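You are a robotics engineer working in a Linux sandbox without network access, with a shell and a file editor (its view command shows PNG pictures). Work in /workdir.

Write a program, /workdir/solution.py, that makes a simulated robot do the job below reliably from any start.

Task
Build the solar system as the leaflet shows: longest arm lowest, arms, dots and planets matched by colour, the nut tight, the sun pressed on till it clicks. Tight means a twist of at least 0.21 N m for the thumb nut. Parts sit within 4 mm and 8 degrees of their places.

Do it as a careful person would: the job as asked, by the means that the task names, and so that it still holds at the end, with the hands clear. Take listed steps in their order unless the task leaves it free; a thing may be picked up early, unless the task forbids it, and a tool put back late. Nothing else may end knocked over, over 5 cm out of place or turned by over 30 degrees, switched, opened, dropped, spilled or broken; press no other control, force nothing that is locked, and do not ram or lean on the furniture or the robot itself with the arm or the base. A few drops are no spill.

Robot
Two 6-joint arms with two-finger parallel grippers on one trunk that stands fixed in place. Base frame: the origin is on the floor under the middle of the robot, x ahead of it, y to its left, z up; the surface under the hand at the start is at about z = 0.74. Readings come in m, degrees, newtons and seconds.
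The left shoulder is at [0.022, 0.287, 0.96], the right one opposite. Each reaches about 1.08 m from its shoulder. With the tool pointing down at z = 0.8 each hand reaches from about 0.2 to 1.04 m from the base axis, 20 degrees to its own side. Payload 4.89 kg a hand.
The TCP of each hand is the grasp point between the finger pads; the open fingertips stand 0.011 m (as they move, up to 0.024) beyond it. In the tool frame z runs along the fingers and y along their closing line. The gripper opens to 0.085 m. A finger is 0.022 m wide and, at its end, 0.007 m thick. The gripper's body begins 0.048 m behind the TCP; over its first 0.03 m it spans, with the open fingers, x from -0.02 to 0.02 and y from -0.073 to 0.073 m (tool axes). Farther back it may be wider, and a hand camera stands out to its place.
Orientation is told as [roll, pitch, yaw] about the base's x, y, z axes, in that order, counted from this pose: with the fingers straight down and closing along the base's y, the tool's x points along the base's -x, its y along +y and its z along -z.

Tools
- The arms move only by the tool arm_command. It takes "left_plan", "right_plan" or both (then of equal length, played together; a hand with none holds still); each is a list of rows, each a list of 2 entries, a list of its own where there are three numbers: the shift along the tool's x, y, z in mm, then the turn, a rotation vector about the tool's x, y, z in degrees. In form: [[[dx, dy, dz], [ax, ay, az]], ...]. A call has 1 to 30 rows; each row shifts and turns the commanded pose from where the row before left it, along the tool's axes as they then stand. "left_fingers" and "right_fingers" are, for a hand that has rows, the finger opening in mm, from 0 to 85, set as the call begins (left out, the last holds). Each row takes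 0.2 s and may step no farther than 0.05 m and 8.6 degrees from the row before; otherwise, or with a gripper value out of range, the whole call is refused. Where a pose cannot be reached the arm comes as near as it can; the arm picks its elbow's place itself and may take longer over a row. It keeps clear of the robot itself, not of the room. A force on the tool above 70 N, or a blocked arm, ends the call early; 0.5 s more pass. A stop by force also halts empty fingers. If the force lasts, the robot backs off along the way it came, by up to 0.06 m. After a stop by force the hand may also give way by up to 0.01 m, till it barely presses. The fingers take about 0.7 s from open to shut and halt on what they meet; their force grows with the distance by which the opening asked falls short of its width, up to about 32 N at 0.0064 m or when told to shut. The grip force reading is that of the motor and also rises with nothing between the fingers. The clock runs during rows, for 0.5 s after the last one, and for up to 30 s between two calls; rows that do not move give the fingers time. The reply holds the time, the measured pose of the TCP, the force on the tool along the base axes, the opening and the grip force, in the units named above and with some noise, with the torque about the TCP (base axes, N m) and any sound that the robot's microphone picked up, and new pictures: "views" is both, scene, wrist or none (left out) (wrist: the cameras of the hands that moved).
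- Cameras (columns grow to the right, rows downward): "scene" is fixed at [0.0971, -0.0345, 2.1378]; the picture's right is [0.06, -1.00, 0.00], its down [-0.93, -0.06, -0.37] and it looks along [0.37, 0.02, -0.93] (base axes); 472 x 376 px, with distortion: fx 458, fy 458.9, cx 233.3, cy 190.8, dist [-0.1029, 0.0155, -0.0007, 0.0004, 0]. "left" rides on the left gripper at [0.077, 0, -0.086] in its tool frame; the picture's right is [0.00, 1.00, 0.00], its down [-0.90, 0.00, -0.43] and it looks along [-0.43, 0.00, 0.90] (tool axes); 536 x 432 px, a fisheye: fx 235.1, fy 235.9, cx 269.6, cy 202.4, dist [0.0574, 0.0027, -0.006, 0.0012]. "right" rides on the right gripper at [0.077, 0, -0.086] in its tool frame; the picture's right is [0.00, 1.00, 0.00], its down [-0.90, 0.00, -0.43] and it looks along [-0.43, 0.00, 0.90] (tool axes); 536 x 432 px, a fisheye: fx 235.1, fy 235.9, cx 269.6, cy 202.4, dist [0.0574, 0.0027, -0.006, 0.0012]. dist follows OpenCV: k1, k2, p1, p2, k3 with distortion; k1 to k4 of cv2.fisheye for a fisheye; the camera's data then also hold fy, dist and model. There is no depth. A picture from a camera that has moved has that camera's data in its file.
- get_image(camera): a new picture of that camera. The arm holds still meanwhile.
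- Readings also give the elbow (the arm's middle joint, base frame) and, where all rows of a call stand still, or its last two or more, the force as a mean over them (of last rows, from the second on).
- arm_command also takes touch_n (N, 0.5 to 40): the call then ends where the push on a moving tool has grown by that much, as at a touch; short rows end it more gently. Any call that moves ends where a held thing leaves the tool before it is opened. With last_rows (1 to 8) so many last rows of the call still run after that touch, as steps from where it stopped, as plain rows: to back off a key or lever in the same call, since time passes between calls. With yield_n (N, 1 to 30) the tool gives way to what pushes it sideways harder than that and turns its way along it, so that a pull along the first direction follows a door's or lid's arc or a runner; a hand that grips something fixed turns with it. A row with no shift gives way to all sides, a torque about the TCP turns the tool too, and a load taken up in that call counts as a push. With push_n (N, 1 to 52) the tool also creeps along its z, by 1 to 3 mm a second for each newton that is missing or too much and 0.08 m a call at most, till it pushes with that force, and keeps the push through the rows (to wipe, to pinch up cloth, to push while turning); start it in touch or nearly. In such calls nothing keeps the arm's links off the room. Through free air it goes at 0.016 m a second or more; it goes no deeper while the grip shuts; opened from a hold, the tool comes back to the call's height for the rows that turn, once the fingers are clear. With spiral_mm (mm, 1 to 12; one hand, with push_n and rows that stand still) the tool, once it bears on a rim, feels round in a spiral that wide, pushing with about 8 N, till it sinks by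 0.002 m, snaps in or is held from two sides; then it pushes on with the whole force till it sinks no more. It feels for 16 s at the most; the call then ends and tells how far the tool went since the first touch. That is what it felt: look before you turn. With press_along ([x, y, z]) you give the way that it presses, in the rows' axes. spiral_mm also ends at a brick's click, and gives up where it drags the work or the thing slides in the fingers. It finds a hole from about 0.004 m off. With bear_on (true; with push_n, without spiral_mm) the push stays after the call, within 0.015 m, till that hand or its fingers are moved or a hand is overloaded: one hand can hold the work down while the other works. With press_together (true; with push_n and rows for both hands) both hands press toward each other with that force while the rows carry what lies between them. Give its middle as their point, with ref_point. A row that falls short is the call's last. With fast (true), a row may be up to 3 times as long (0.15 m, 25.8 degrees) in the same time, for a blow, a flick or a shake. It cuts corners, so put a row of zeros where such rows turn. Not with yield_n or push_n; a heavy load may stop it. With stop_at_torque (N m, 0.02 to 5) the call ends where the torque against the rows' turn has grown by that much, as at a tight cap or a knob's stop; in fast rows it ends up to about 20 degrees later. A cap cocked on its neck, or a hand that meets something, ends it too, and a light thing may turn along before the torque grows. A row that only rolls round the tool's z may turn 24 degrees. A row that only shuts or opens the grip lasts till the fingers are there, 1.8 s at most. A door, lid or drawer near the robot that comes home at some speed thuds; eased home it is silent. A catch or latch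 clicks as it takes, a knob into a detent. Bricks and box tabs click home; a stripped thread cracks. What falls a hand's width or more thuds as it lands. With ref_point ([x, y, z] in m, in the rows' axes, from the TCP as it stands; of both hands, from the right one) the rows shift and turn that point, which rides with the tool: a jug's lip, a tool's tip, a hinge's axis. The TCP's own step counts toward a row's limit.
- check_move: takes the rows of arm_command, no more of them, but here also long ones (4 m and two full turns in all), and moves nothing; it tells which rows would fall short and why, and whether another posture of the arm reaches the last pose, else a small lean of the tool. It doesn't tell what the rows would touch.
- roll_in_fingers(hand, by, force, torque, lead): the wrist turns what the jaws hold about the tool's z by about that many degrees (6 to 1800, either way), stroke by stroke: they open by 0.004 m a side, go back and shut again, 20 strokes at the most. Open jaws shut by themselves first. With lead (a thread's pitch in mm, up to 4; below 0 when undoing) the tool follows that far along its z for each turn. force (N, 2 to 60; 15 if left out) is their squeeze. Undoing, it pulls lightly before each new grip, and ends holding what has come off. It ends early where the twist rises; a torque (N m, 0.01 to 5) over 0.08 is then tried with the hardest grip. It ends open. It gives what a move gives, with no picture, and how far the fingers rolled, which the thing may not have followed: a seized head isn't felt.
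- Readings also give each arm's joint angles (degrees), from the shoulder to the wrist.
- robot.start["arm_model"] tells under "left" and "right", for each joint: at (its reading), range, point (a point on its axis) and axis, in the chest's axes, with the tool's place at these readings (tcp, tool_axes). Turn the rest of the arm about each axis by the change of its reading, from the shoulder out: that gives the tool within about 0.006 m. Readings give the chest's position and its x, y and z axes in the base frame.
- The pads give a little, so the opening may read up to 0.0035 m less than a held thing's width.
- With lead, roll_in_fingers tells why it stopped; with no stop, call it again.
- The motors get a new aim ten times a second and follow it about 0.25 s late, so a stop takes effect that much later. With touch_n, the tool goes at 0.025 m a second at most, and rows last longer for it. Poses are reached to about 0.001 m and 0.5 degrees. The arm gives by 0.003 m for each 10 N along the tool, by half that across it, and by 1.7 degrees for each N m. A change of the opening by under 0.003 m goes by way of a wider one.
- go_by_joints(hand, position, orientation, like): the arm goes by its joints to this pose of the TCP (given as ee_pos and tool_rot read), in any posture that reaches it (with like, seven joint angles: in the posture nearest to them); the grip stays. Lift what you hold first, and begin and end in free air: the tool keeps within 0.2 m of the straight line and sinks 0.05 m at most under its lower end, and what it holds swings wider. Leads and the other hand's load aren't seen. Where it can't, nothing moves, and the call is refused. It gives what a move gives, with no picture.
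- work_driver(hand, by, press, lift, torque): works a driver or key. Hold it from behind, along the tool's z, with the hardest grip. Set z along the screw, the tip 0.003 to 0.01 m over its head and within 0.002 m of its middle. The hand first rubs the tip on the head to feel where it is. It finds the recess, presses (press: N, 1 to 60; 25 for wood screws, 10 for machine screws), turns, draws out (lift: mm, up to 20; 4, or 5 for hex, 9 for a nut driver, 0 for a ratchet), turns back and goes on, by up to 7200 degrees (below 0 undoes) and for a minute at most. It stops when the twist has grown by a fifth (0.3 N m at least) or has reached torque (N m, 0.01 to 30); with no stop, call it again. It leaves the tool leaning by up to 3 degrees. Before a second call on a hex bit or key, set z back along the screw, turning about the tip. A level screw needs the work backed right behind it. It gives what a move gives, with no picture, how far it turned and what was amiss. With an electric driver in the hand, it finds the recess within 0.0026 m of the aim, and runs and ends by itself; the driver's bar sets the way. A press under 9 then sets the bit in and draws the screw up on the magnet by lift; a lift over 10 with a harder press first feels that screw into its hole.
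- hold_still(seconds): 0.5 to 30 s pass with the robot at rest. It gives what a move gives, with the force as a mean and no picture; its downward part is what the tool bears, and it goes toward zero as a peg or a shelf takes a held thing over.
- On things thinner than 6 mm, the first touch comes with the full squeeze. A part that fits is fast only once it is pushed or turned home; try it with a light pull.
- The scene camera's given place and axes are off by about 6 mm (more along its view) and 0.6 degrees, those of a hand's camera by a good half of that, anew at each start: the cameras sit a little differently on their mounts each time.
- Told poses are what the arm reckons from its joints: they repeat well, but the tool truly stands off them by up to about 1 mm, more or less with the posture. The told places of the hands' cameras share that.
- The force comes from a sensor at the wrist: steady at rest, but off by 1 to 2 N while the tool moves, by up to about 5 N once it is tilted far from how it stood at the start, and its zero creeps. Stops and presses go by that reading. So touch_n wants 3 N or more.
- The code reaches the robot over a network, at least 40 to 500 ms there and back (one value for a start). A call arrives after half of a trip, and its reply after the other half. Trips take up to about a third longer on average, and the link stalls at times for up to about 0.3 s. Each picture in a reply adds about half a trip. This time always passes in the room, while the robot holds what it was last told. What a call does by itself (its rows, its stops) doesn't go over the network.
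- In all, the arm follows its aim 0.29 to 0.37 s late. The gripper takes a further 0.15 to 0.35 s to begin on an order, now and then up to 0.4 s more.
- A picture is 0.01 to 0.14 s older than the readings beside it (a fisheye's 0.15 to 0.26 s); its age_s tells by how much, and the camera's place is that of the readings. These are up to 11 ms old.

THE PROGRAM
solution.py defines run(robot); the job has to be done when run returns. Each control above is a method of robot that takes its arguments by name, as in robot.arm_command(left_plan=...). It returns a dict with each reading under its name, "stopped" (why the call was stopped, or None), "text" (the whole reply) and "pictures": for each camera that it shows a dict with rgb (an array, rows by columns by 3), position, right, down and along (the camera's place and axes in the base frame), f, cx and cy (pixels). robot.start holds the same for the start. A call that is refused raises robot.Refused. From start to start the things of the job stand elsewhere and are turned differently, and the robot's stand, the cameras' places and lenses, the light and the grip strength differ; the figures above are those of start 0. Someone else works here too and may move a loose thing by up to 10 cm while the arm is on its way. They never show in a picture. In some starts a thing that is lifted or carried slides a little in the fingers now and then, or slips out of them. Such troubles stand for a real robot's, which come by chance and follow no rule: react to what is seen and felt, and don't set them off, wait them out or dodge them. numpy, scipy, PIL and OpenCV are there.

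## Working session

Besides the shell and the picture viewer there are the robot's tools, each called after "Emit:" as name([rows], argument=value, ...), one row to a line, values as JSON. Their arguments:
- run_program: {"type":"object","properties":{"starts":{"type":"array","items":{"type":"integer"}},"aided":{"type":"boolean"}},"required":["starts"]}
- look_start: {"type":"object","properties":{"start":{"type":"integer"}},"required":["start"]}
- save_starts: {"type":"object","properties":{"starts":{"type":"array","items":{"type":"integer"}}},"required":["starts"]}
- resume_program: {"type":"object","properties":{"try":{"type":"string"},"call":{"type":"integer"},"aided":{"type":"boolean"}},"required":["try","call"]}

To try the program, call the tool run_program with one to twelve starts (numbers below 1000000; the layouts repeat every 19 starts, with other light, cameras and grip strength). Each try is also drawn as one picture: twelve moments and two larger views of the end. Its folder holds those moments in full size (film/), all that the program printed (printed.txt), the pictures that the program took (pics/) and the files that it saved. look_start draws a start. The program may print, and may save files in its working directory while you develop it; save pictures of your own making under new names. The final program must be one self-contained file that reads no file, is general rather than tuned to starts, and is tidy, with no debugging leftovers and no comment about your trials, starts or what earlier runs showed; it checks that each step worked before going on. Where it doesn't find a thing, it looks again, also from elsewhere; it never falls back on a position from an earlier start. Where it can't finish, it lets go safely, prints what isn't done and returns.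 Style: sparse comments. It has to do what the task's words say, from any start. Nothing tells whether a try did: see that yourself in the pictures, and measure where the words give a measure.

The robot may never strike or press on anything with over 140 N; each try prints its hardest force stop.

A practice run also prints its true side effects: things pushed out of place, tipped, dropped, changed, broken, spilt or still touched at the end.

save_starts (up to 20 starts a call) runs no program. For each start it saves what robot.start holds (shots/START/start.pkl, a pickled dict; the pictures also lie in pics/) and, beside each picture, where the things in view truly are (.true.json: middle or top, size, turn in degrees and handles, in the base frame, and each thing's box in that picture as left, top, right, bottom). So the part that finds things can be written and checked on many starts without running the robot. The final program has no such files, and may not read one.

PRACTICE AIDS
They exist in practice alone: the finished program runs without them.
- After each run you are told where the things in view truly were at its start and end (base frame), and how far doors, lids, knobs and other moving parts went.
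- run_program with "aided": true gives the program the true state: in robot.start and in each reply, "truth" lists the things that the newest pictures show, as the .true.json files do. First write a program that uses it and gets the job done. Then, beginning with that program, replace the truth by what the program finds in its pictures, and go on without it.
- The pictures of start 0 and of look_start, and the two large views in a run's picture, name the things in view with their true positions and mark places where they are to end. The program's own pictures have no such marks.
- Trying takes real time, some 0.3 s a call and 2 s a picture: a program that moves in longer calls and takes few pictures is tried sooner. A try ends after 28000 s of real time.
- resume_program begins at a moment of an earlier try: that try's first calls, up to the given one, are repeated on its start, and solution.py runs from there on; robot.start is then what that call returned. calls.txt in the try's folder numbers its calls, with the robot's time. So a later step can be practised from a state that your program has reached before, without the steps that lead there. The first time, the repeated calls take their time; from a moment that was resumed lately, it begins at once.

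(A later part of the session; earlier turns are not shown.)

```bash
cd /workdir && cat src/a_parts.py src/b_vision.py
```

```text
"""Builds the solar system model: arms, thumb nut, planets, Saturn's ring and the sun.

The parts are found by fitting their outlines to the pictures of the hand cameras. Grips and paths are
chosen against a model of the grippers and of everything seen. Poses are 4 x 4 matrices, in metres.
"""
import collections
import functools
import itertools
import math

import cv2
import numpy as np
from scipy.optimize import least_squares, linear_sum_assignment
from scipy.spatial.transform import Rotation

MM = 0.001
TABLE = 0.74
X, Y, Z = np.eye(3)
NOTHING = np.zeros((0, 4))

BASE_TOP, POST_TOP, DOT_CIRCLE = 22 * MM, 157 * MM, 65 * MM
HUB_WIDTH, HUB_HEIGHT, PIN_LENGTH = 30 * MM, 12 * MM, 9 * MM

# Colour: distance from hub to pin, height of the pin's tip (mm). Longest first.
ARMS = {'purple': (172, 132), 'teal': (154, 120), 'yellow': (136, 108), 'orange': (118, 96),
        'red': (100, 84), 'blue': (84, 71), 'white': (68, 59), 'grey': (52, 46)}
# Name: colour, diameter, height when it stands on the flat round its hole (mm). In the leaflet's order.
BALLS = {'mars': ('red', 21.6, 20.4), 'earth': ('blue', 25.6, 24.2), 'venus': ('white', 24.8, 23.4),
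         'mercury': ('grey', 18.6, 17.5), 'neptune': ('purple', 31.0, 29.4), 'uranus': ('teal', 32.0, 30.4),
         'saturn': ('yellow', 38.4, 36.2), 'jupiter': ('banded', 44.0, 41.6), 'sun': ('yellow', 54.0, 51.0)}
# Colour: hue, its tolerance (degrees), least saturation.
HUES = {'purple': (255, 16, 0.3), 'teal': (176, 18, 0.3), 'yellow': (47, 10, 0.42), 'orange': (26, 10, 0.45),
        'red': (3, 12, 0.4), 'blue': (216, 14, 0.42), 'banded': (30, 16, 0.16), 'wood': (37, 12, 0.18),
        'cream': (43, 18, 0.1)}
ROUND = ('ball', 'nut', 'ring')


class Trouble(Exception):
    """A step did not work and may be tried again."""


# ---------------------------------------------------------------- geometry

def unit(v):
    return v / (np.linalg.norm(v, axis=-1, keepdims=True) + 1e-12)


def heading(degrees):
    return np.array([math.cos(math.radians(degrees)), math.sin(math.radians(degrees)), 0.0])


def bearing(v):
    return math.degrees(math.atan2(v[1], v[0]))


def angle(a, b):
    return math.degrees(math.acos(max(-1.0, min(1.0, unit(a) @ unit(b)))))


def cross(a, b):
    return np.array([a[1] * b[2] - a[2] * b[1], a[2] * b[0] - a[0] * b[2], a[0] * b[1] - a[1] * b[0]])


def turn(axis, degrees):
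    return cv2.Rodrigues(unit(axis) * math.radians(degrees))[0]


def swing(a, b):
    """The shortest rotation that takes direction a to b."""
    axis = cross(a, b)
    return turn(axis if axis @ axis > 1e-12 else cross(a, X + 2 * Y), angle(a, b))


def rotvec(rotation):
    return Rotation.from_matrix(rotation).as_rotvec(degrees=True)


def frame(position, rotation=np.eye(3)):
    pose = np.eye(4)
    pose[:3, :3], pose[:3, 3] = rotation, position
    return pose


def spun(degrees):
    return frame((0, 0, 0), turn(Z, degrees))


def inverse(pose):
    return frame(-pose[:3, :3].T @ pose[:3, 3], pose[:3, :3].T)


def carry(pose, points):
    return points @ pose[:3, :3].T + pose[:3, 3]


def shifted(pose, shift):
    return frame(pose[:3, 3] + shift, pose[:3, :3])


def nudged(pose, change):
    """The pose shifted by change[:3] (mm) and turned about its origin by change[3:] (degrees)."""
    return frame(pose[:3, 3] + change[:3] * MM, turn(change[3:], np.linalg.norm(change[3:])) @ pose[:3, :3])


def apart(a, b):
    """Distance and angle between two poses."""
    cosine = (np.sum(a[:3, :3] * b[:3, :3]) - 1) / 2
    return np.linalg.norm(a[:3, 3] - b[:3, 3]), math.degrees(math.acos(max(-1.0, min(1.0, cosine))))


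def pointing(yaw, pitch=0.0):
    """Tool axes with the fingers down; a positive pitch leans the hand towards yaw and lifts its camera."""
    return turn(Z, yaw) @ turn(Y, pitch + 180)


def ramp(value, low, high):
    return np.clip((value - low) / (high - low), 0, 1)


# ---------------------------------------------------------------- shapes (given in mm)

def circle(radius, z, x=0.0, y=0.0, count=48):
    a = np.arange(count) * 2 * np.pi / count
    return np.c_[x + radius * np.cos(a), y + radius * np.sin(a), np.full(count, z)]


def drum(radius, bottom, top, x=0.0):
    return np.vstack([circle(radius, bottom, x), circle(radius, top, x)])


def grid(xs, ys, zs):
    return np.array(list(itertools.product(xs, ys, zs)), float)


def span(low, high, step):
    return np.linspace(low, high, math.ceil(abs(high - low) / step) + 1)


def beads(points, radius):
    return np.c_[points, np.full(len(points), radius)]


def carry_beads(pose, balls):
    return np.c_[carry(pose, balls[:, :3]), balls[:, 3]]


class Thing:
    """A thing on the table.

    Its bodies (convex point sets, and a sphere if it has a radius) make its outline, rims are edges on its
    upper faces, with the material on their left, and its bulk is a set of spheres that fills it.
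    """

    def __init__(self, name, kind, colour, bodies, rims, bulk, radius=0.0, foot=0.0):
        self.name, self.kind, self.colour = name, kind, colour
        self.bodies = [b * MM for b in bodies]
        self.rims = [r * MM for r in rims]
        self.bulk = np.vstack(bulk) * MM
        self.radius, self.foot = radius * MM, foot * MM
        self.pose = None
        self.seat = None
        self.axis_known = kind != 'ball'
        self.mounted = False

    @property
    def position(self):
        return self.pose[:3, 3]

    @property
    def axis(self):
        return self.pose[:3, 2]

    def beads(self, pose=None):
        return carry_beads(self.pose if pose is None else pose, self.bulk)

    def lowest(self, pose):
        """Height of its lowest point in this pose."""
        heights = [carry(pose, body)[:, 2].min() for body in self.bodies]
        if not heights and not self.radius:
            return (self.beads(pose) @ (0, 0, 1, -1)).min()
        if self.radius:
            flat = math.degrees(math.acos(self.foot / self.radius))
            lean = max(0.0, flat - angle(pose[:3, 2], Z))
            heights.append(pose[2, 3] - self.radius * math.cos(math.radians(lean)))
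        return min(heights)


def make_arm(colour):
    reach, tip = ARMS[colour]
    seat = tip - PIN_LENGTH / MM
    bodies = [drum(15, 0, 12), grid((13, reach + 5), (-4.5, 4.5), (0, 6)), drum(4.5, 5, seat - 1, reach),
              drum(6.2, seat - 2, seat, reach), np.vstack([drum(2.6, seat, tip - 4, reach), circle(1, tip, reach)])]
    bulk = [beads(circle(9, 6, count=12), 6), beads(grid(span(17, reach, 4), [0], [3]), 4.5),
            beads(grid([reach], [0], span(7, seat, 4)), 4.5), [[reach, 0, seat - 1, 6.2], [reach, 0, tip - 3, 3]]]
    arm = Thing(colour + ' arm', 'arm', colour, bodies, [circle(15, 12)], bulk)
    arm.seat = np.array([reach, 0, seat]) * MM
    return arm


def make_ball(name):
    colour, diameter, height = BALLS[name]
    radius = diameter / 2
    bodies, bulk = [], [[[0, 0, 0, radius]]]
    if name == 'saturn':
        bodies.append(drum(22.5, -4, -2))
        bulk.append(beads(circle(20.5, -3, count=24), 2))
    return Thing(name, 'ball', colour, bodies, [], bulk, radius, height - radius)


def make_things():
    disc = [circle(r, 11, count=int(r * 0.7)) for r in span(10, 73, 9)]
    post = [beads(grid([0], [0], span(26, 118, 5)), 8.5), beads(grid([0], [0], span(124, 154, 3)), 4.5)]
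    dots = [circle(10.3, 22, *heading(45 * k)[:2] * DOT_CIRCLE / MM) for k in range(8)]
    pegs = grid((-87, -29, 29, 87), (-29, 29), [0])
    sheet = turn(Y, 30).T
    things = [
        Thing('base', 'base', 'any', [], dots, [beads(np.vstack(disc), 11)] + post),
        Thing('leaflet', 'leaflet', 'white', [grid((0, 2), (-210, 210), (2, 299)) @ sheet], [],
              [beads(grid([8], span(-204, 204, 14), span(6, 294, 14)) @ sheet, 10)]),
        Thing('board', 'board', 'wood', [grid((-110, 110), (-54, 54), (0, 10))], [],
              [beads(grid(span(-106, 106, 7), span(-50, 50, 7), [5]), 5.5), beads(pegs + 13 * Z, 5.5),
               beads(pegs + 22 * Z, 3)]),
        *map(make_arm, ARMS),
        Thing('ring', 'ring', 'cream', [], [circle(29, 2), circle(19.8, 2)[::-1]],
              [beads(circle(27, 0), 2), beads(circle(22, 0, count=36), 2)], foot=2),
        Thing('stand', 'stand', 'wood', [grid((-30, 30), (-33, 33), (0, 4)), grid((-16, -8), (-33, 33), (4, 15)),
                                         grid((8, 16), (-33, 33), (4, 15))], [],
              [beads(grid(span(-27, 27, 6), span(-30, 30, 6), [1]), 4),
               beads(grid((-12, 12), span(-30, 30, 4), [11]), 4)]),
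        *map(make_ball, reversed(BALLS)),
        Thing('nut', 'nut', 'yellow', [drum(15, -1, 11), drum(13, -11, -1)], [circle(15, 11), circle(4, 11)[::-1]],
              [beads(circle(9, 5, count=12), 6), beads(circle(8, -6, count=10), 5)], foot=11)]
    return {thing.name: thing for thing in things}


def fingertip(width):
    """How far the fingertips stand beyond the TCP at this opening."""
    return math.sqrt(0.0575 ** 2 - (width / 2 - 0.0057) ** 2) - 0.033


@functools.lru_cache(maxsize=None)
def gripper_boxes(width_mm):
    """Gripper and camera as boxes in the tool frame: their low corners and their high corners."""
    half, tip = width_mm / 2, fingertip(width_mm * MM) / MM
    finger = [(-11, half, tip - 38, 11, half + 7, tip), (-11, half + 7, tip - 42, 11, half + 13, tip - 5),
              (-14, half - 1, tip - 60, 14, half + 22, tip - 38), (-14, half + 20, tip - 62, 14, 50 + half / 2, tip - 42),
              (-19, half / 2, -84, 19, 73, tip - 60)]
    boxes = finger + [(x0, -y1, z0, x1, -y0, z1) for x0, y0, z0, x1, y1, z1 in finger]
    boxes += [(-20, -42, -104, 20, 42, -48), (-38, -38, -170, 38, 38, -102), (-57, -21, -121, -31, 21, -83),
              (36, -8, -126, 68, 8, -103), (62, -15, -116, 97, 15, -85)]
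    boxes = np.array(boxes) * MM
    return boxes[:, :3], boxes[:, 3:]


def gap(a, b, rise=0.0, limit=0.02):
    """Least distance (up to a limit) between two sets of spheres while the first one rises."""
    low, high = (a[:, :3] - a[:, 3:]).min(0) - limit, (a[:, :3] + a[:, 3:]).max(0) + limit + rise * Z
    b = b[((b[:, :3] + b[:, 3:] > low) & (b[:, :3] - b[:, 3:] < high)).all(1)]
    if not len(b):
        return limit
    dx, dy, dz = (b[:, k] - a[:, k, None] for k in range(3))
    dz -= np.clip(dz, 0, rise)
    return min(limit, (np.sqrt(dx * dx + dy * dy + dz * dz) - a[:, 3:] - b[:, 3]).min())
# ---------------------------------------------------------------- pictures

CAMERA = frame((0.077, 0, -0.086), turn(Y, -25.5) @ turn(Z, 90))


class Camera:
    """What is learnt about a hand's camera: its place on the tool and its colour cast."""

    def __init__(self):
        self.mount = CAMERA
        self.casts = []


class View:
    """A picture of a hand camera, with the table's colour scaled to (1, 1, 1)."""

    def __init__(self, camera, picture, position, width):
        self.camera, self.width = camera, width
        self.focus, self.centre = np.array([picture['f'], picture['fy']]), np.array([picture['cx'], picture['cy']])
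        self.distortion = np.r_[np.asarray(picture['dist'])[::-1], 1]
        axes = Rotation.from_matrix(np.c_[picture['right'], picture['down'], picture['along']]).as_matrix()
        self.tool = frame(position, axes @ CAMERA[:3, :3].T)
        self.rgb = np.ascontiguousarray(picture['rgb'], np.uint8)
        self.clear = self._clear_pixels()
        self.held, self.load = None, NOTHING
        self.gain = (1 / self._table_colour()).astype(np.float32)

    @property
    def eye(self):
        return carry(self.tool, self.camera.mount[:3, 3])

    def project(self, points):
        pose = self.tool @ self.camera.mount
        local = (points - pose[:3, 3]) @ pose[:3, :3]
        off_axis = np.hypot(local[..., 0], local[..., 1]) + 1e-12
        theta = np.minimum(np.arctan2(off_axis, local[..., 2]), 1.6)
        scale = theta * np.polyval(self.distortion, theta ** 2) / off_axis
        return local[..., :2] * scale[..., None] * self.focus + self.centre

    def lookup(self, image, pixels):
        columns = np.clip(pixels[..., 0] + 0.5, 0, image.shape[1] - 1).astype(np.int32)
        rows = np.clip(pixels[..., 1] + 0.5, 0, image.shape[0] - 1).astype(np.int32)
        return np.take(image.reshape(-1, *image.shape[2:]), rows * image.shape[1] + columns, axis=0)

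    def shows(self, points):
        return self.lookup(self.clear, self.project(points)) > 0

    def _clear_pixels(self):
        """Pixels inside the lens's circle that the gripper does not cover."""
        clear = np.zeros(self.rgb.shape[:2], np.uint8)
        cv2.circle(clear, tuple(self.centre.astype(int)), int(self.focus[0] * 1.1), 1, -1)
        for low, high in list(zip(*gripper_boxes(round(self.width / MM))))[:11]:
            corners = self.project(carry(self.tool, grid(*np.linspace(low, high, 3).T)))
            cv2.fillConvexPoly(clear, cv2.convexHull(np.round(corners).astype(np.int32)), 0)
        return cv2.erode(clear, np.ones((5, 5), np.uint8), borderValue=0)

    def _table_colour(self):
        spots = grid(span(0.5, 0.86, 0.012), span(-0.54, 0.54, 0.012), [TABLE])
        steep = self.eye[2] - TABLE > 0.6 * np.linalg.norm(spots[:, :2] - self.eye[:2], axis=1)
        colours = self.lookup(self.rgb, self.project(spots[self.shows(spots) & steep])) + 1.0
        casts = self.camera.casts
        if len(casts) < 4 and len(colours) > 500:
            casts.append(np.median(colours / colours.mean(1, keepdims=True), axis=0))
        cast = np.mean(casts, axis=0) if casts else np.ones(3)
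        colours /= cast
        plain = colours[np.ptp(colours, axis=1) < 0.12 * colours.max(1)]
        return cast * (np.clip(np.median(plain), 60, 200) if len(plain) > 40 else 120)


@functools.lru_cache(maxsize=48)
def colours_of(view):
    """Red, green and blue as shares of the table's, and whether the pixel is overexposed."""
    glare = ramp(view.rgb[..., :2].min(2).astype(np.float32), 228, 248)
    return cv2.GaussianBlur(np.dstack([view.rgb * view.gain, glare]), (0, 0), 0.6)


def likeness(colours, name, strict=False):
    """How well colours match a named colour, from 0 to 1. If strict, they also have to differ from the table's."""
    rgb, glare = np.ascontiguousarray(colours[..., :3], np.float32), colours[..., 3]
    if name == 'any':
        return np.ones_like(glare)
    hue, saturation, value = np.moveaxis(cv2.cvtColor(rgb.reshape(1, -1, 3), cv2.COLOR_RGB2HSV).reshape(rgb.shape), -1, 0)
    if name in HUES:
        middle, tolerance, least = HUES[name]
        off = np.abs((hue - middle + 180) % 360 - 180)
        match = ramp(off, tolerance + 6, tolerance - 2) * ramp(saturation, least * 0.6, least) * ramp(value, 0.1, 0.2)
    else:
        match = ramp(saturation, 0.36, 0.26) * (ramp(value, 0.3, 0.7) if name == 'white' else ramp(value, 0.1, 0.35))
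        # The table's grey is bluer than that of the parts.
        warm = ramp((rgb[..., 0] - rgb[..., 2]) / (value + 0.01), -0.03, 0.13)
        if not strict:
            match *= 0.7 + 0.3 * warm
        elif name == 'white':
            match *= ramp(value, 1.0, 1.5)
        else:
            match *= (0.7 * warm + 0.3 * ramp(value, 0.8, 1.3)) * ramp(value, 1.9, 1.5)
    return np.maximum(match, 0.8 * glare) if name in ('white', 'cream', 'wood', 'banded', 'yellow') else match


# ---------------------------------------------------------------- fitting outlines

def contours(thing, pose, eye):
    """The closed outline of each body as seen from the eye."""
    found = []
    for body in thing.bodies:
        points = carry(pose, body)
        local = (points - eye) @ swing(Z, unit(points - eye).mean(0))
        flat = (local[:, :2] / np.maximum(local[:, 2:], 0.01)).astype(np.float32)
        found.append(points[cv2.convexHull(flat, clockwise=True, returnPoints=False)[:, 0]])
    if thing.radius:
        towards = eye - pose[:3, 3]
        depth = thing.radius * min(0.9, thing.radius / np.linalg.norm(towards))
        rim = circle(math.sqrt(thing.radius ** 2 - depth ** 2), depth, count=64)
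        found.append(carry(frame(pose[:3, 3], swing(Z, towards)), rim))
    return found


def hidden(points, eye, blockers):
    """Which points lie behind one of the spheres."""
    rays, offsets = points - eye, blockers[:, :3] - eye
    lengths, ranges = np.linalg.norm(rays, axis=1), np.linalg.norm(offsets, axis=1)
    rays = rays / lengths[:, None]
    middle = unit(rays.mean(0))
    cone = np.arccos(np.clip((rays @ middle).min(), -1, 1)) + blockers[:, 3] / ranges * 1.2
    near = (offsets @ middle > ranges * np.cos(np.minimum(cone, 3))) & (ranges < lengths.max())
    along = rays @ offsets[near].T
    return ((ranges[near] ** 2 - along ** 2 < blockers[near, 3] ** 2) & (along < lengths[:, None] - 4 * MM)).any(1)


def edge_points(thing, pose, view, blockers):
    """Points on the visible edges of a thing, and their outward normals in the picture."""
    eye = view.eye
    outlines = contours(thing, pose, eye)
    rims = [carry(pose, rim) for rim in thing.rims]
    rims = [rim for rim in rims if unit(eye - rim[0]) @ pose[:3, 2] > 0.2]
    cover = np.zeros_like(view.clear)
    points, normals, outer = [], [], []
    for index, loop in enumerate(outlines + rims):
        loop = np.vstack([loop, loop[:1]])
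        length = np.r_[0, np.cumsum(np.linalg.norm(np.diff(view.project(loop), axis=0), axis=1))]
        count = int(np.clip(length[-1] / 2.5, 8, 120))
        at = (np.arange(count) + 0.5) * length[-1] / count + np.array([[0], [-0.6], [0.6]])
        spots = np.stack([np.interp(at % length[-1], length, column) for column in loop.T], -1)
        pixels = view.project(spots)
        points.append(spots[0])
        normals.append(unit(pixels[2] - pixels[1]) @ [[0, 1], [-1, 0]])
        outer.append(np.full(count, index < len(outlines)))
        if index < len(outlines):
            cv2.fillPoly(cover, [np.round(pixels[0] * 8).astype(np.int32)], 1, shift=3)
    if not points:
        return np.zeros((0, 3)), np.zeros((0, 2))
    points, normals, outer = np.vstack(points), np.vstack(normals), np.concatenate(outer)
    pixels = view.project(points)
    keep = (view.lookup(view.clear, pixels) > 0) & ~(outer & (view.lookup(cover, pixels + 2 * normals) > 0))
    if thing.radius and thing.axis_known:
        keep &= (points - pose[:3, 3]) @ pose[:3, 2] > -thing.foot
    if thing is not view.held:
        blockers = np.vstack([blockers, view.load])
    if keep.any() and len(blockers):
        keep[keep] = ~hidden(points[keep], eye, blockers)
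    return points[keep], normals[keep]


def pixel_motion(view, points, pose, freedom):
    """Where the points lie in the picture, and how they move for each row of freedom."""
    arms = points - pose[:3, 3]
    moves = freedom[:, None, :3] * MM + np.cross(np.radians(freedom[:, None, 3:]), arms)
    pixels = view.project(points)
    return pixels, (view.project(points + 0.01 * moves) - pixels) * 100


def contrast(a, b):
    channels = np.float32([1, 1, 1, 0])
    return np.abs(a - b) @ channels / ((a + b) @ channels + 0.6)


def find_edges(view, pixels, normals, colour, reach):
    """For each point, how far along its normal the best edge lies (pixels) and how good it is."""
    steps = np.arange(-reach - 2.5, reach + 2.6, 0.5)
    along = normals[:, ::-1] * [1, -1]
    lines = pixels[:, None] + normals[:, None] * steps[:, None]
    profile = sum(cv2.remap(colours_of(view), (lines + side * along[:, None]).astype(np.float32), None,
                            cv2.INTER_LINEAR) for side in (-1, 0, 1)) / 3
    change = profile[:, 6:-2, :3] - profile[:, 2:-6, :3]
    # Shadows change only the brightness, so that counts less than the hue.
    slope = np.linalg.norm(change - 0.85 * change.mean(2, keepdims=True), axis=2)
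    before, here, after = slope[:, :-2], slope[:, 1:-1], slope[:, 2:]
    strength = contrast(profile[:, 7:-3], profile[:, 3:-7]) ** 2
    quality = strength / (strength + 6e-4) * likeness(profile[:, :-10], colour) * ((here >= before) & (here > after))
    rows, best = np.arange(len(pixels)), (quality * np.exp(-0.5 * (steps[5:-5] / reach) ** 2)).argmax(1)
    before, here, after = before[rows, best], here[rows, best], after[rows, best]
    fraction = np.clip(0.5 * (after - before) / (2 * here - before - after + 1e-9), -0.5, 0.5)
    return steps[5:-5][best] + 0.5 * fraction, quality[rows, best]


def search(thing, pose, views, freedom, blockers):
    """The pose, within about twice the freedom, whose outline best follows colour changes."""
    seen = []
    for view in views:
        points, normals = edge_points(thing, pose, view, blockers)
        if len(points) >= 6:
            every = slice(None, None, max(1, len(points) * len(views) // 160))
            image = colours_of(view)
            seen.append((view, image, normals[every], *pixel_motion(view, points[every], pose, freedom)))
    random = np.random.default_rng(0)
    best = np.zeros((1, len(freedom)))
    for spread, count in ((1.0, 900), (0.35, 400), (0.12, 200)):
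        tries = np.vstack([best, best[random.integers(len(best), size=count)]
                           + spread * random.standard_normal((count, len(freedom)))])
        score = np.zeros(len(tries))
        for view, image, normals, pixels, motion in seen:
            moved = pixels + np.tensordot(tries, motion, 1)
            inside, outside = view.lookup(image, moved - 2 * normals), view.lookup(image, moved + 2 * normals)
            strength = contrast(inside, outside)
            score += (strength / (strength + 0.08) * likeness(inside, thing.colour)).sum(1)
        best = tries[np.argsort(-score * np.exp(-0.01 * (tries ** 2).sum(1)))[:8]]
    return nudged(pose, best[0] @ freedom)


def fit(thing, pose, views, freedom, blockers=NOTHING, rough=False):
    """Fits a thing's edges to the pictures. Returns the pose and the share of the edges that are found there.

    Each row of freedom is a likely change of the pose, as for nudged.
    """
    if rough:
        pose = search(thing, pose, views, freedom, blockers)
    total, share = np.zeros(len(freedom) + 1), 0.0
    for reach in (4, 2.5, 1.5):
        slopes, offsets, qualities = [], [], []
        for view in views:
            points, normals = edge_points(thing, pose, view, blockers)
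            if len(points) >= 6:
                pixels, motion = pixel_motion(view, points, pose, freedom)
                offset, quality = find_edges(view, pixels, normals, thing.colour, reach)
                # The last column lets blur make the whole outline look a little fatter or thinner.
                slopes.append(np.c_[(motion * normals).sum(2).T, np.full(len(points), 0.15)])
                offsets.append(offset)
                qualities.append(quality)
        if not slopes:
            return pose, 0.0
        slopes, offsets, qualities = np.vstack(slopes), np.concatenate(offsets), np.concatenate(qualities)
        total[-1], misses = 0, offsets
        for scale in np.geomspace(reach, 0.2 * reach, 6):
            weighted = slopes.T * qualities ** 2 / (1 + (misses / scale) ** 2) ** 2 * 4
            step = np.linalg.solve(weighted @ slopes + np.eye(len(total)), weighted @ offsets - total)
            misses = offsets - slopes @ step
        total += step
        pose = nudged(pose, step[:-1] @ freedom)
        share = np.mean(ramp(qualities, 0.15, 0.4) * ramp(np.abs(misses), 1.3, 0.7))
    return pose, share


def loose(shift, rise, lean=0.0, spin=0.0):
    """Freedom to move sideways and up (mm), and to lean and to spin (degrees)."""
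    rows = np.diag([shift, shift, rise, lean, lean, spin]).astype(float)
    return rows[rows.any(1)]
```

```bash
cd /workdir && cat src/c_finding.py src/d_robot.py
```

```text
# ---------------------------------------------------------------- finding things

CELL, CORNER, CELLS = 2.5 * MM, np.array([0.31, -0.64]), (336, 512)


def best_views(views, point, count):
    showing = [view for view in views if view.shows(point)]
    return sorted(showing, key=lambda view: np.linalg.norm(view.eye - point))[:count]


def mosaic(views, images, height):
    """The views' images laid on a level plane as seen from above; nearer cameras count more."""
    xs, ys = ((np.arange(0, count, 4) + 1.5) * CELL + low for count, low in zip(CELLS, CORNER))
    coarse = np.stack(np.meshgrid(xs, ys, [height], indexing='ij'), -1)[:, :, 0]
    total, weights = 0.0, 1e-3
    for view, image in zip(views, images):
        pixels = cv2.resize(view.project(coarse).astype(np.float32), CELLS[::-1])
        weight = cv2.resize(((coarse - view.eye) ** 2).sum(2).astype(np.float32) ** -3, CELLS[::-1])
        weight = (weight * cv2.remap(view.clear, pixels, None, cv2.INTER_NEAREST)).T
        total, weights = total + weight * cv2.remap(image, pixels, None, cv2.INTER_LINEAR).T, weights + weight
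    return np.ascontiguousarray((total / weights).T)


def peaks(scores, count):
    """The cells with the highest scores, no two of them close together."""
    rows, columns = np.nonzero(scores >= cv2.dilate(scores, np.ones((9, 9), np.uint8)))
    order = np.argsort(-scores[rows, columns])[:count]
    return list(zip(rows[order], columns[order]))


def stencil(footprint):
    """A filter for the mean over a footprint less the mean over a band round it."""
    half = int((np.abs(footprint[:, :2]).max(1) + footprint[:, 3]).max() / CELL) + 5
    masks = np.zeros((3, 2 * half + 1, 2 * half + 1), np.uint8)
    for mask, extra in zip(masks, (-0.5, 0.3, 2.3)):
        for x, y, _, radius in footprint / CELL:
            cv2.circle(mask, (int((y + half) * 8), int((x + half) * 8)), int((radius + extra) * 8), 1, -1, shift=3)
    band = masks[2] > masks[1]
    return (masks[0] / masks[0].sum() - band / band.sum()).astype(np.float32)


def roundness(image, radius):
    """How well the edges of a mosaic follow a circle round each cell."""
    dx, dy = np.gradient(image[..., :3], axis=(0, 1))
    power = (dx * dx + dy * dy).sum(2) + 0.004
    x, y = np.mgrid[-14:15, -14:15] * CELL
    band, phase = np.exp(-((np.hypot(x, y) - radius) / CELL) ** 2), 2 * np.arctan2(y, x)
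    return (cv2.filter2D((dx * dx - dy * dy).sum(2) / power, -1, band * np.cos(phase) / band.sum())
            + cv2.filter2D(2 * (dx * dy).sum(2) / power, -1, band * np.sin(phase) / band.sum()))


def resting_turns(thing, fallen):
    """The ways in which a thing may lie."""
    tipped = {'arm': (90, -90), 'nut': (85, 180)}.get(thing.kind, ()) if fallen else ()
    return [turn(X, degrees) for degrees in (0, *tipped)]


def guesses(thing, views, fallen):
    """Rough poses where the pictures show the thing's colour in the shape of its footprint, with their scores."""
    images = [likeness(colours_of(view), thing.colour, strict=True) for view in views]
    found = []
    for rest in resting_turns(thing, fallen):
        height = -thing.lowest(frame((0, 0, 0), rest)) + (15 * MM if thing.kind == 'ring' else 0)
        bulk = thing.beads(frame(height * Z, rest))
        bottoms = bulk[:, 2] - bulk[:, 3]
        footprint = bulk[bottoms < bottoms.min() + (7 if rest[2, 2] > 0.5 else 20) * MM]
        level = TABLE + footprint[:, 2].mean() + 3 * MM
        size = (np.linalg.norm(footprint[:, :2], axis=1) + footprint[:, 3]).max()
        image, bonus = mosaic(views, images, level), 0
        if thing.kind in ROUND and abs(rest[2, 2]) > 0.5:
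            inside = ramp(cv2.filter2D(image, -1, np.maximum(stencil(footprint), 0)), 0, 0.5)
            image, bonus = 0.6 * image, 0.5 * inside * roundness(mosaic(views, map(colours_of, views), level), size)
            sectors = [[0]]
        else:
            middles = {'leaflet': (0,), 'board': (0, 90), 'stand': (0, 90)}.get(thing.kind, (0, 90, 180, 270))
            sectors = [middle + span(-45, 45, math.degrees(7 * MM / size)) for middle in middles]
        for yaws in sectors:
            scores = [cv2.filter2D(image, -1, stencil(carry_beads(spun(yaw), footprint))) + bonus for yaw in yaws]
            for cell in peaks(np.max(scores, axis=0), 6 if size > 0.08 else 20):
                score, yaw = max(zip((plane[cell] for plane in scores), yaws))
                found.append((frame(np.r_[CORNER + np.array(cell) * CELL, TABLE + height], turn(Z, yaw) @ rest), score))
    return sorted(found, key=lambda guess: -guess[1])


def locate(thing, pose, views, others, shift):
    """Fits a thing that lies within a few times this shift (mm) of a pose."""
    if thing.kind in ROUND:
        freedom = loose(shift, shift * 2, shift * 3 if thing.bodies or thing.rims else 0)
    elif pose[2, 2] < 0.99:
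        freedom = loose(shift, shift, shift * 2, shift)
    else:
        freedom = loose(shift, 0.3, 0, shift * (2 if thing.kind == 'stand' else 0.7))
    starts = [pose]
    if thing.name == 'saturn':
        starts += [frame(pose[:3, 3], turn(heading(yaw), lean)) for yaw in range(0, 360, 60) for lean in (40, 80)]
    fits = [fit(thing, start, views, freedom, others, rough=True) for start in starts]
    return max(fits, key=lambda found: found[1] + 0.03 * (found is fits[0]))


def likeliest(thing, tries, views, others, count=12):
    """Of the first guesses that leave room for the other things (spheres), the one that fits best, and its merit."""
    best = None, 0.0
    for pose, score in tries:
        if not count or best[1] > 0.6 + 0.3 * score:
            break
        lifted = (shifted(pose, lift * MM * Z) for lift in ((0, 10, 20) if thing.kind in ROUND else (0,)))
        pose = next((p for p in lifted if gap(thing.beads(p), others) > -7 * MM), None)
        if pose is None:
            continue
        count -= 1
        near = best_views(views, thing.beads(pose)[:, :3].mean(0), 8 if thing.kind == 'leaflet' else 5)
        pose, share = locate(thing, pose, near, others, 3)
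        merit = 0.7 * share + 0.3 * score
        if merit > best[1] and thing.lowest(pose) > TABLE - 4 * MM and gap(thing.beads(pose), others) > -6 * MM:
            best = pose, merit
    return best


def find_hole(ball, centre, view):
    """The direction from a ball's centre to its hole, or None if the hole does not face the camera."""
    brightness = colours_of(view)[..., :3].max(2)
    radius = (4.6 if ball.name == 'sun' else 3.3) * MM
    facing = swing(Z, view.eye - centre)
    rings = np.stack([circle(r, ball.foot, count=16) for r in (radius / 3, radius - 0.8 * MM, radius + 0.9 * MM)])

    def rings_at(spots):
        z = np.c_[spots, np.sqrt(1 - (spots ** 2).sum(1))]
        x = unit(np.cross(Y, z))
        points = centre + rings.reshape(-1, 3) @ np.stack([x, np.cross(z, x), z], 1) @ facing.T
        pixels = view.project(points).astype(np.float32)
        values = cv2.remap(brightness, pixels, None, cv2.INTER_LINEAR) * view.lookup(view.clear, pixels).min(1)[:, None]
        return z @ facing.T, *values.reshape(-1, 3, 16).transpose(1, 0, 2)

    step = 0.5 * MM / ball.foot
    spots = grid(span(-0.85, 0.85, step), span(-0.85, 0.85, step), [0])[:, :2]
    spots = spots[np.linalg.norm(spots, axis=1) < 0.85]
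    _, middle, inner, outer = rings_at(spots)
    rim = np.percentile(outer, 25, axis=1)
    darkness = (rim - np.maximum(middle.mean(1), inner.mean(1))) / (rim + 0.08)
    fine = grid(span(-step, step, step / 5), span(-step, step, step / 5), [0])[:, :2]
    directions, _, inner, outer = rings_at(spots[darkness.argmax()] + fine)
    find_hole.darkness = darkness.max()  #DBG
    return directions[np.argmax(outer.mean(1) - inner.mean(1))] if darkness.max() > 0.25 else None


def find_dots(base, views):
    """The pose of the base, up to eighths of a turn, from its circle of dots, and how well it fits."""
    image = mosaic(views, [np.minimum(colours_of(view)[..., :3].max(2), 1.1) for view in views], TABLE + BASE_TOP)
    x, y = np.mgrid[-33:34, -33:34] * CELL
    radius, phase = np.hypot(x, y), 8 * np.arctan2(y, x)
    band, face = np.abs(radius - DOT_CIRCLE) < 8 * MM, np.abs(radius - 38 * MM) < 12 * MM
    real, imaginary, plain = (cv2.filter2D(image, -1, kernel / mask.sum()) for kernel, mask in
                              ((band * np.cos(phase), band), (band * np.sin(phase), band), (face, face)))
    found = []
    for cell in peaks(np.hypot(real, imaginary) * ramp(plain, 1.1, 0.7), 3):
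        yaw = bearing((real[cell], imaginary[cell])) / 8
        pose = frame(np.r_[CORNER + np.array(cell) * CELL, TABLE], turn(Z, yaw))
        found.append(fit(base, pose, best_views(views, pose[:3, 3], 4), loose(3, 3, 0, 3)))
    return max(found, key=lambda result: result[1])


def dot_places(pose):
    return carry(pose, circle(DOT_CIRCLE, BASE_TOP, count=8))


def dot_likeness(pose, views):
    """How well each dot, counted round from the pose's x axis, matches each arm's colour."""
    spots = dot_places(pose)[:, None] + circle(7 * MM, 0, count=8)
    colours = np.concatenate([np.where(view.shows(spots)[..., None], view.lookup(colours_of(view), view.project(spots)),
                                       np.nan) for view in best_views(views, pose[:3, 3], 6)], axis=1)
    colours = np.nanmedian(np.concatenate([colours, np.full((8, 1, 4), 0.5)], axis=1), axis=1)
    brightness = {'white': 0.3, 'grey': -0.3}
    return np.stack([likeness(colours, name) + brightness.get(name, 0) * colours[:, 1] for name in ARMS], 1)


def calibrate(camera, base, views):
    """Finds where a camera sits on its tool from pictures of the base. Returns the base's pose and the misfit."""
    sightings = []
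    for view in views:
        pose, share = find_dots(base, [view])
        if share > 0.4:
            eighths = round((bearing(base.pose[:, 0]) - bearing(pose[:, 0])) / 45)
            pose = pose @ spun(45 * eighths)
            pose, share = fit(base, pose, [view], loose(3, 5, 3, 3), base.beads(pose)[base.bulk[:, 2] > BASE_TOP])
            shown = view.shows(dot_places(pose))
            if share > 0.7 and shown.sum() > 4:
                sightings.append((view, shown, view.project(dot_places(pose))[shown]))
    if len(sightings) < 5:
        return base.pose, math.inf

    def misses(change):
        camera.mount = nudged(CAMERA, change[:6])
        places = dot_places(nudged(base.pose, change[6:] @ loose(1, 0, 0, 1)))
        return np.concatenate([(view.project(places[shown]) - pixels).ravel() for view, shown, pixels in sightings]
                              + [change[:3] * 0.02, change[3:6] * 0.2])

    change = least_squares(misses, np.zeros(9), loss='soft_l1', f_scale=0.3).x
    return nudged(base.pose, change[6:] @ loose(1, 0, 0, 1)), misses(change).std()
# ---------------------------------------------------------------- the robot

SIDES = {'left': 1, 'right': -1}
ROOMY = 12 * MM
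# Between trunk, walls and table.
WRIST_SPACE = np.array([(0.2, -0.74, TABLE + 0.06), (1.06, 0.72, 1.6)])


def shoulder(side):
    return np.array([0.06, 0.42 * SIDES[side], 0.96])


def wrist_axes(side, position, z):
    """For a tool's place and direction: the axes of the first and of the second wrist joint."""
    reach = position - 0.242 * z - shoulder(side)
    offset = math.degrees(math.asin(0.134 / max(0.14, math.hypot(reach[0], reach[1]))))
    first = heading(bearing(reach) + SIDES[side] * offset + 90)
    return first, unit(cross(z, first))


def spin_of(side, pose):
    """The angle of the last joint."""
    x, z = pose[:3, 0], pose[:3, 2]
    second = wrist_axes(side, pose[:3, 3], z)[1]
    return math.degrees(math.atan2(cross(x, second) @ z, -second @ x))


def tool_pose(side, position, z, spin):
    x = turn(z, spin) @ -wrist_axes(side, position, z)[1]
    return frame(position, np.c_[x, cross(z, x), z])


def links(side, pose, strict=True):
    """Spheres that fill the arm from the shoulder to the gripper, or None where it can't take the pose."""
    z = pose[:3, 2]
    first, second = wrist_axes(side, pose[:3, 3], z)
    root, wrist, inward = shoulder(side), pose[:3, 3] - 0.242 * z, -SIDES[side] * first
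    knuckle = wrist - 0.1 * second
    line = knuckle - 0.134 * inward - root
    length = math.sqrt(line @ line)
    if strict and not (0.24 < length < 0.8 and abs(z @ first) < 0.94 and z[2] < 0.1 and abs(spin_of(side, pose)) < 162):
        return None
    along = min(0.425, (0.425 ** 2 - 0.392 ** 2 + length ** 2) / (2 * length))
    elbow = root + (along * line + math.sqrt(0.425 ** 2 - along ** 2) * cross(line, first)) / length
    joints = np.array([root + 0.138 * inward, elbow + 0.138 * inward, elbow, root + line, knuckle - 0.14 * inward,
                       knuckle - 0.018 * second, wrist - 0.018 * z, wrist + 0.06 * z])
    along = np.r_[span(0, 1, 0.125), 1.5, span(2, 3, 0.1), span(4, 7, 0.25)]
    radii = np.interp(along, (1, 2, 2.2, 4), (0.065, 0.06, 0.046, 0.044))
    return np.stack([np.interp(along, range(8), column) for column in joints.T] + [radii], 1)


def gripper_bottom(pose, width):
    low, high = gripper_boxes(round(width / MM))
    return pose[2, 3] + np.minimum(low * pose[2, :3], high * pose[2, :3]).sum(1).min()


@functools.lru_cache(maxsize=None)
def gripper_beads(width_mm):
    found = []
    for low, high in zip(*gripper_boxes(width_mm)):
        cell = (high - low) / np.ceil((high - low) / 0.028)
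        found.append(beads(grid(*map(np.arange, low + cell / 2, high, cell)), np.linalg.norm(cell) / 2))
    return np.vstack(found)


def gripper_gap(pose, width, obstacles, rise=0.0):
    """Least distance (up to ROOMY) from the gripper to the obstacles while it rises from a pose.

    The pads are placed exactly and have to work close to things, so their distance counts threefold.
    """
    low, high = gripper_boxes(round(width / MM))
    down = -pose[2, :3] + 1e-9
    centres, radii = (obstacles[:, :3] - pose[:3, 3]) @ pose[:3, :3], obstacles[:, 3]
    near = ((obstacles[:, :2] - pose[:2, 3] + 0.07 * pose[:2, 2]) ** 2).sum(1) < (0.125 + radii) ** 2
    near &= obstacles[:, 2] + radii + ROOMY > gripper_bottom(pose, width)
    centres, radii = centres[near], radii[near]
    middle = ((low + high) / 2 - centres[:, None]) / down
    half = ((high - low) / 2 + radii[:, None, None] + ROOMY) / np.abs(down)
    enter, leave = np.maximum((middle - half).max(2), 0), np.minimum((middle + half).min(2), rise)
    bead, box = np.nonzero(enter <= leave)
    if not len(bead):
        return ROOMY
    points = centres[bead] + np.linspace(enter[bead, box], leave[bead, box], 12 if rise else 1)[..., None] * down
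    outside = np.maximum(np.maximum(low[box] - points, points - high[box]), 0)
    return min(ROOMY, ((np.sqrt((outside ** 2).sum(2)) - radii[bead]) * np.where((box == 0) | (box == 5), 3, 1)).min())


def sweep(side, start, end):
    """Poses at short steps from start to end, with the last joint turning evenly."""
    spins = spin_of(side, start), spin_of(side, end)
    distance, lean = apart(start, end)[0], angle(start[:3, 2], end[:3, 2])
    count = 1 + int(max(distance / 0.015, lean / 4, abs(spins[1] - spins[0]) / 5))
    hinge = cross(start[:3, 2], end[:3, 2])
    return [tool_pose(side, start[:3, 3] * (1 - t) + end[:3, 3] * t, turn(hinge, lean * t) @ start[:3, 2],
                      spins[0] * (1 - t) + spins[1] * t) for t in np.arange(1, count + 1) / count]


def paced(poses):
    """A path cut into the longest rows allowed, with a gentle start and a gentle end."""
    efforts = [max(distance / 0.046, turned / 7.9, 1e-6) for distance, turned in map(apart, poses, poses[1:])]
    reached = np.r_[0, np.cumsum(efforts)]
    total = reached[-1]
    marks = np.r_[span(0.5, total - 0.5, 1.0) if total > 1 else [], total - 0.08, total]
    rows = []
    for mark in np.interp(marks[marks > 0], reached, range(len(poses))):
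        index = min(int(mark), len(poses) - 2)
        a, b = poses[index:index + 2]
        rows.append(nudged(a, np.r_[(b - a)[:3, 3] / MM, rotvec(b[:3, :3] @ a[:3, :3].T)] * (mark - index)))
    return rows


class Hand:
    """One arm: where it is, what it holds (and how, in the tool frame), and its moves."""

    def __init__(self, robot, side):
        self.robot, self.side = robot, side
        self.camera = Camera()
        self.home = frame((0.42, 0.5 * SIDES[side], 1.08), pointing(0))
        self.held = self.hold = None
        self.heard = ''
        self.read(robot.start)

    def read(self, reply):
        self.reply = reply
        turned = Rotation.from_euler('xyz', reply[self.side + '_tool_rot'], degrees=True).as_matrix()
        self.pose = frame(reply[self.side + '_ee_pos'], turned @ pointing(0))
        self.width = min(reply[self.side + '_width'], 0.085)
        self.force = np.array(reply.get(self.side + '_mean force', reply[self.side + '_wrist_force']))
        self.stopped = reply.get('stopped') or ''
        self.heard += str(reply.get('heard') or '')

    def play(self, poses, width=None, **options):
        """Sends the poses as rows, until a call is stopped."""
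        poses = [self.pose] + poses
        for first in range(0, len(poses) - 1, 30):
            part = poses[first:first + 31]
            steps = [inverse(a) @ b for a, b in zip(part, part[1:])]
            order = {self.side + '_plan': [[(s[:3, 3] / MM).round(4).tolist(), rotvec(s[:3, :3]).round(4).tolist()]
                                           for s in steps]}
            if width is not None:
                order[self.side + '_fingers'] = float(np.clip(width / MM, 0, 85))
            self.read(self.robot.arm_command(**order, **options))
            if 'left the tool' in self.stopped and self.held:
                raise Trouble('%s slipped out of the fingers' % self.held.name)
            if self.stopped:
                return

    def move(self, pose, width=None):
        self.follow(sweep(self.side, self.pose, pose), width)

    def follow(self, path, width=None):
        self.play(paced([self.pose] + path) + path[-1:], width)
        if self.stopped or apart(self.pose, path[-1])[0] > 0.015:
            raise Trouble('the %s hand did not get there: %s' % (self.side, self.stopped or 'out of reach'))

    def rise(self, distance):
        self.move(shifted(self.pose, distance * Z))

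    def lower(self, height, force, step=5 * MM):
        """Goes straight down until the TCP is at this height or something is touched. Returns the way left."""
        depths = span(0, max(self.pose[2, 3] - height, 1e-4), step)[1:]
        self.play([shifted(self.pose, -depth * Z) for depth in depths], touch_n=force)
        return self.pose[2, 3] - height

    def grip(self, width):
        self.play([self.pose] * 2, width)

    def look(self):
        self.play([self.pose], views='wrist')
        view = View(self.camera, self.reply['pictures'][self.side], self.pose[:3, 3], self.width)
        view.held, view.load = self.held, carry_beads(view.tool, self.load())
        return view

    def load(self):
        return self.held.beads(self.hold) if self.held else NOTHING

    def beads(self):
        """Spheres round the whole arm and its load."""
        gripper = np.vstack([gripper_beads(round(self.width / MM)), self.load()])
        return np.vstack([links(self.side, self.pose, strict=False), carry_beads(self.pose, gripper)])

    def room(self, pose, width, obstacles, rise=0.0, load=NOTHING):
        """Least distance (up to ROOMY) from arm, gripper and load to anything, while the hand rises from a pose."""
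        arm = links(self.side, pose)
        if arm is None or gripper_bottom(pose, width) < TABLE or links(self.side, shifted(pose, rise * Z)) is None:
            return -1.0
        wrist = arm[-13:, :3]
        least = min((wrist - WRIST_SPACE[0]).min(), (WRIST_SPACE[1] - wrist).min(),
                    gripper_gap(pose, width, obstacles, rise))
        if least > 0:
            least = min(least, gap(arm, obstacles, rise) - 4 * MM, gripper_gap(pose, width, arm[10:21]) * 2 - ROOMY)
        if least > 0 and len(load):
            least = min(least, gap(carry_beads(pose, load), np.vstack([obstacles, arm[:-6]]), rise))
        return least

    def travel(self, goal, obstacles, width=None):
        """Goes to a pose by the lowest way that is clear."""
        load = self.load()
        opening = max(self.width, width or 0)
        start = self.pose

        def room(pose):
            return self.room(pose, opening, obstacles, load=load)

        def raised(pose, height):
            rises = span(max(0.0, height - pose[2, 3]), 0.0, 0.02)
            poses = (shifted(pose, rise * Z) for rise in rises)
            return next((p for p in poses if links(self.side, p) is not None), pose)

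        def ways():
            distance, turned = apart(start, goal)
            if distance < 0.15 and turned < 30:
                yield [start, goal]
            spin = (spin_of(self.side, start) + spin_of(self.side, goal)) / 2
            middle = (start + goal)[:2, 3] / 2
            for via in (None, middle, middle - (0.12, 0), (middle + self.home[:2, 3]) / 2, self.home[:2, 3]):
                for height in (0.99, 1.06, 1.14):
                    detour = [] if via is None else [tool_pose(self.side, np.r_[via, height], -Z, spin)]
                    yield [start, raised(start, height), *detour, raised(goal, height), goal]

        best, widest = None, 0.0
        for corners in ways():
            path = [pose for a, b in zip(corners, corners[1:]) for pose in sweep(self.side, a, b)]
            least = ROOMY
            for pose in path:
                # Close to the ends of the way, the hand has to make do with the room that is there.
                slack = max(0.03 - d - 0.003 * t for d, t in (apart(pose, start), apart(pose, goal)))
                if slack < 0.01:
                    least = min(least, room(pose) + max(0.0, slack))
                if least <= widest:
                    break
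            else:
                best, widest = path, least
            if widest > 0.8 * ROOMY:
                break
        if best is None:
            raise Trouble('no clear way for the %s hand' % self.side)
        self.follow(best, width)
```

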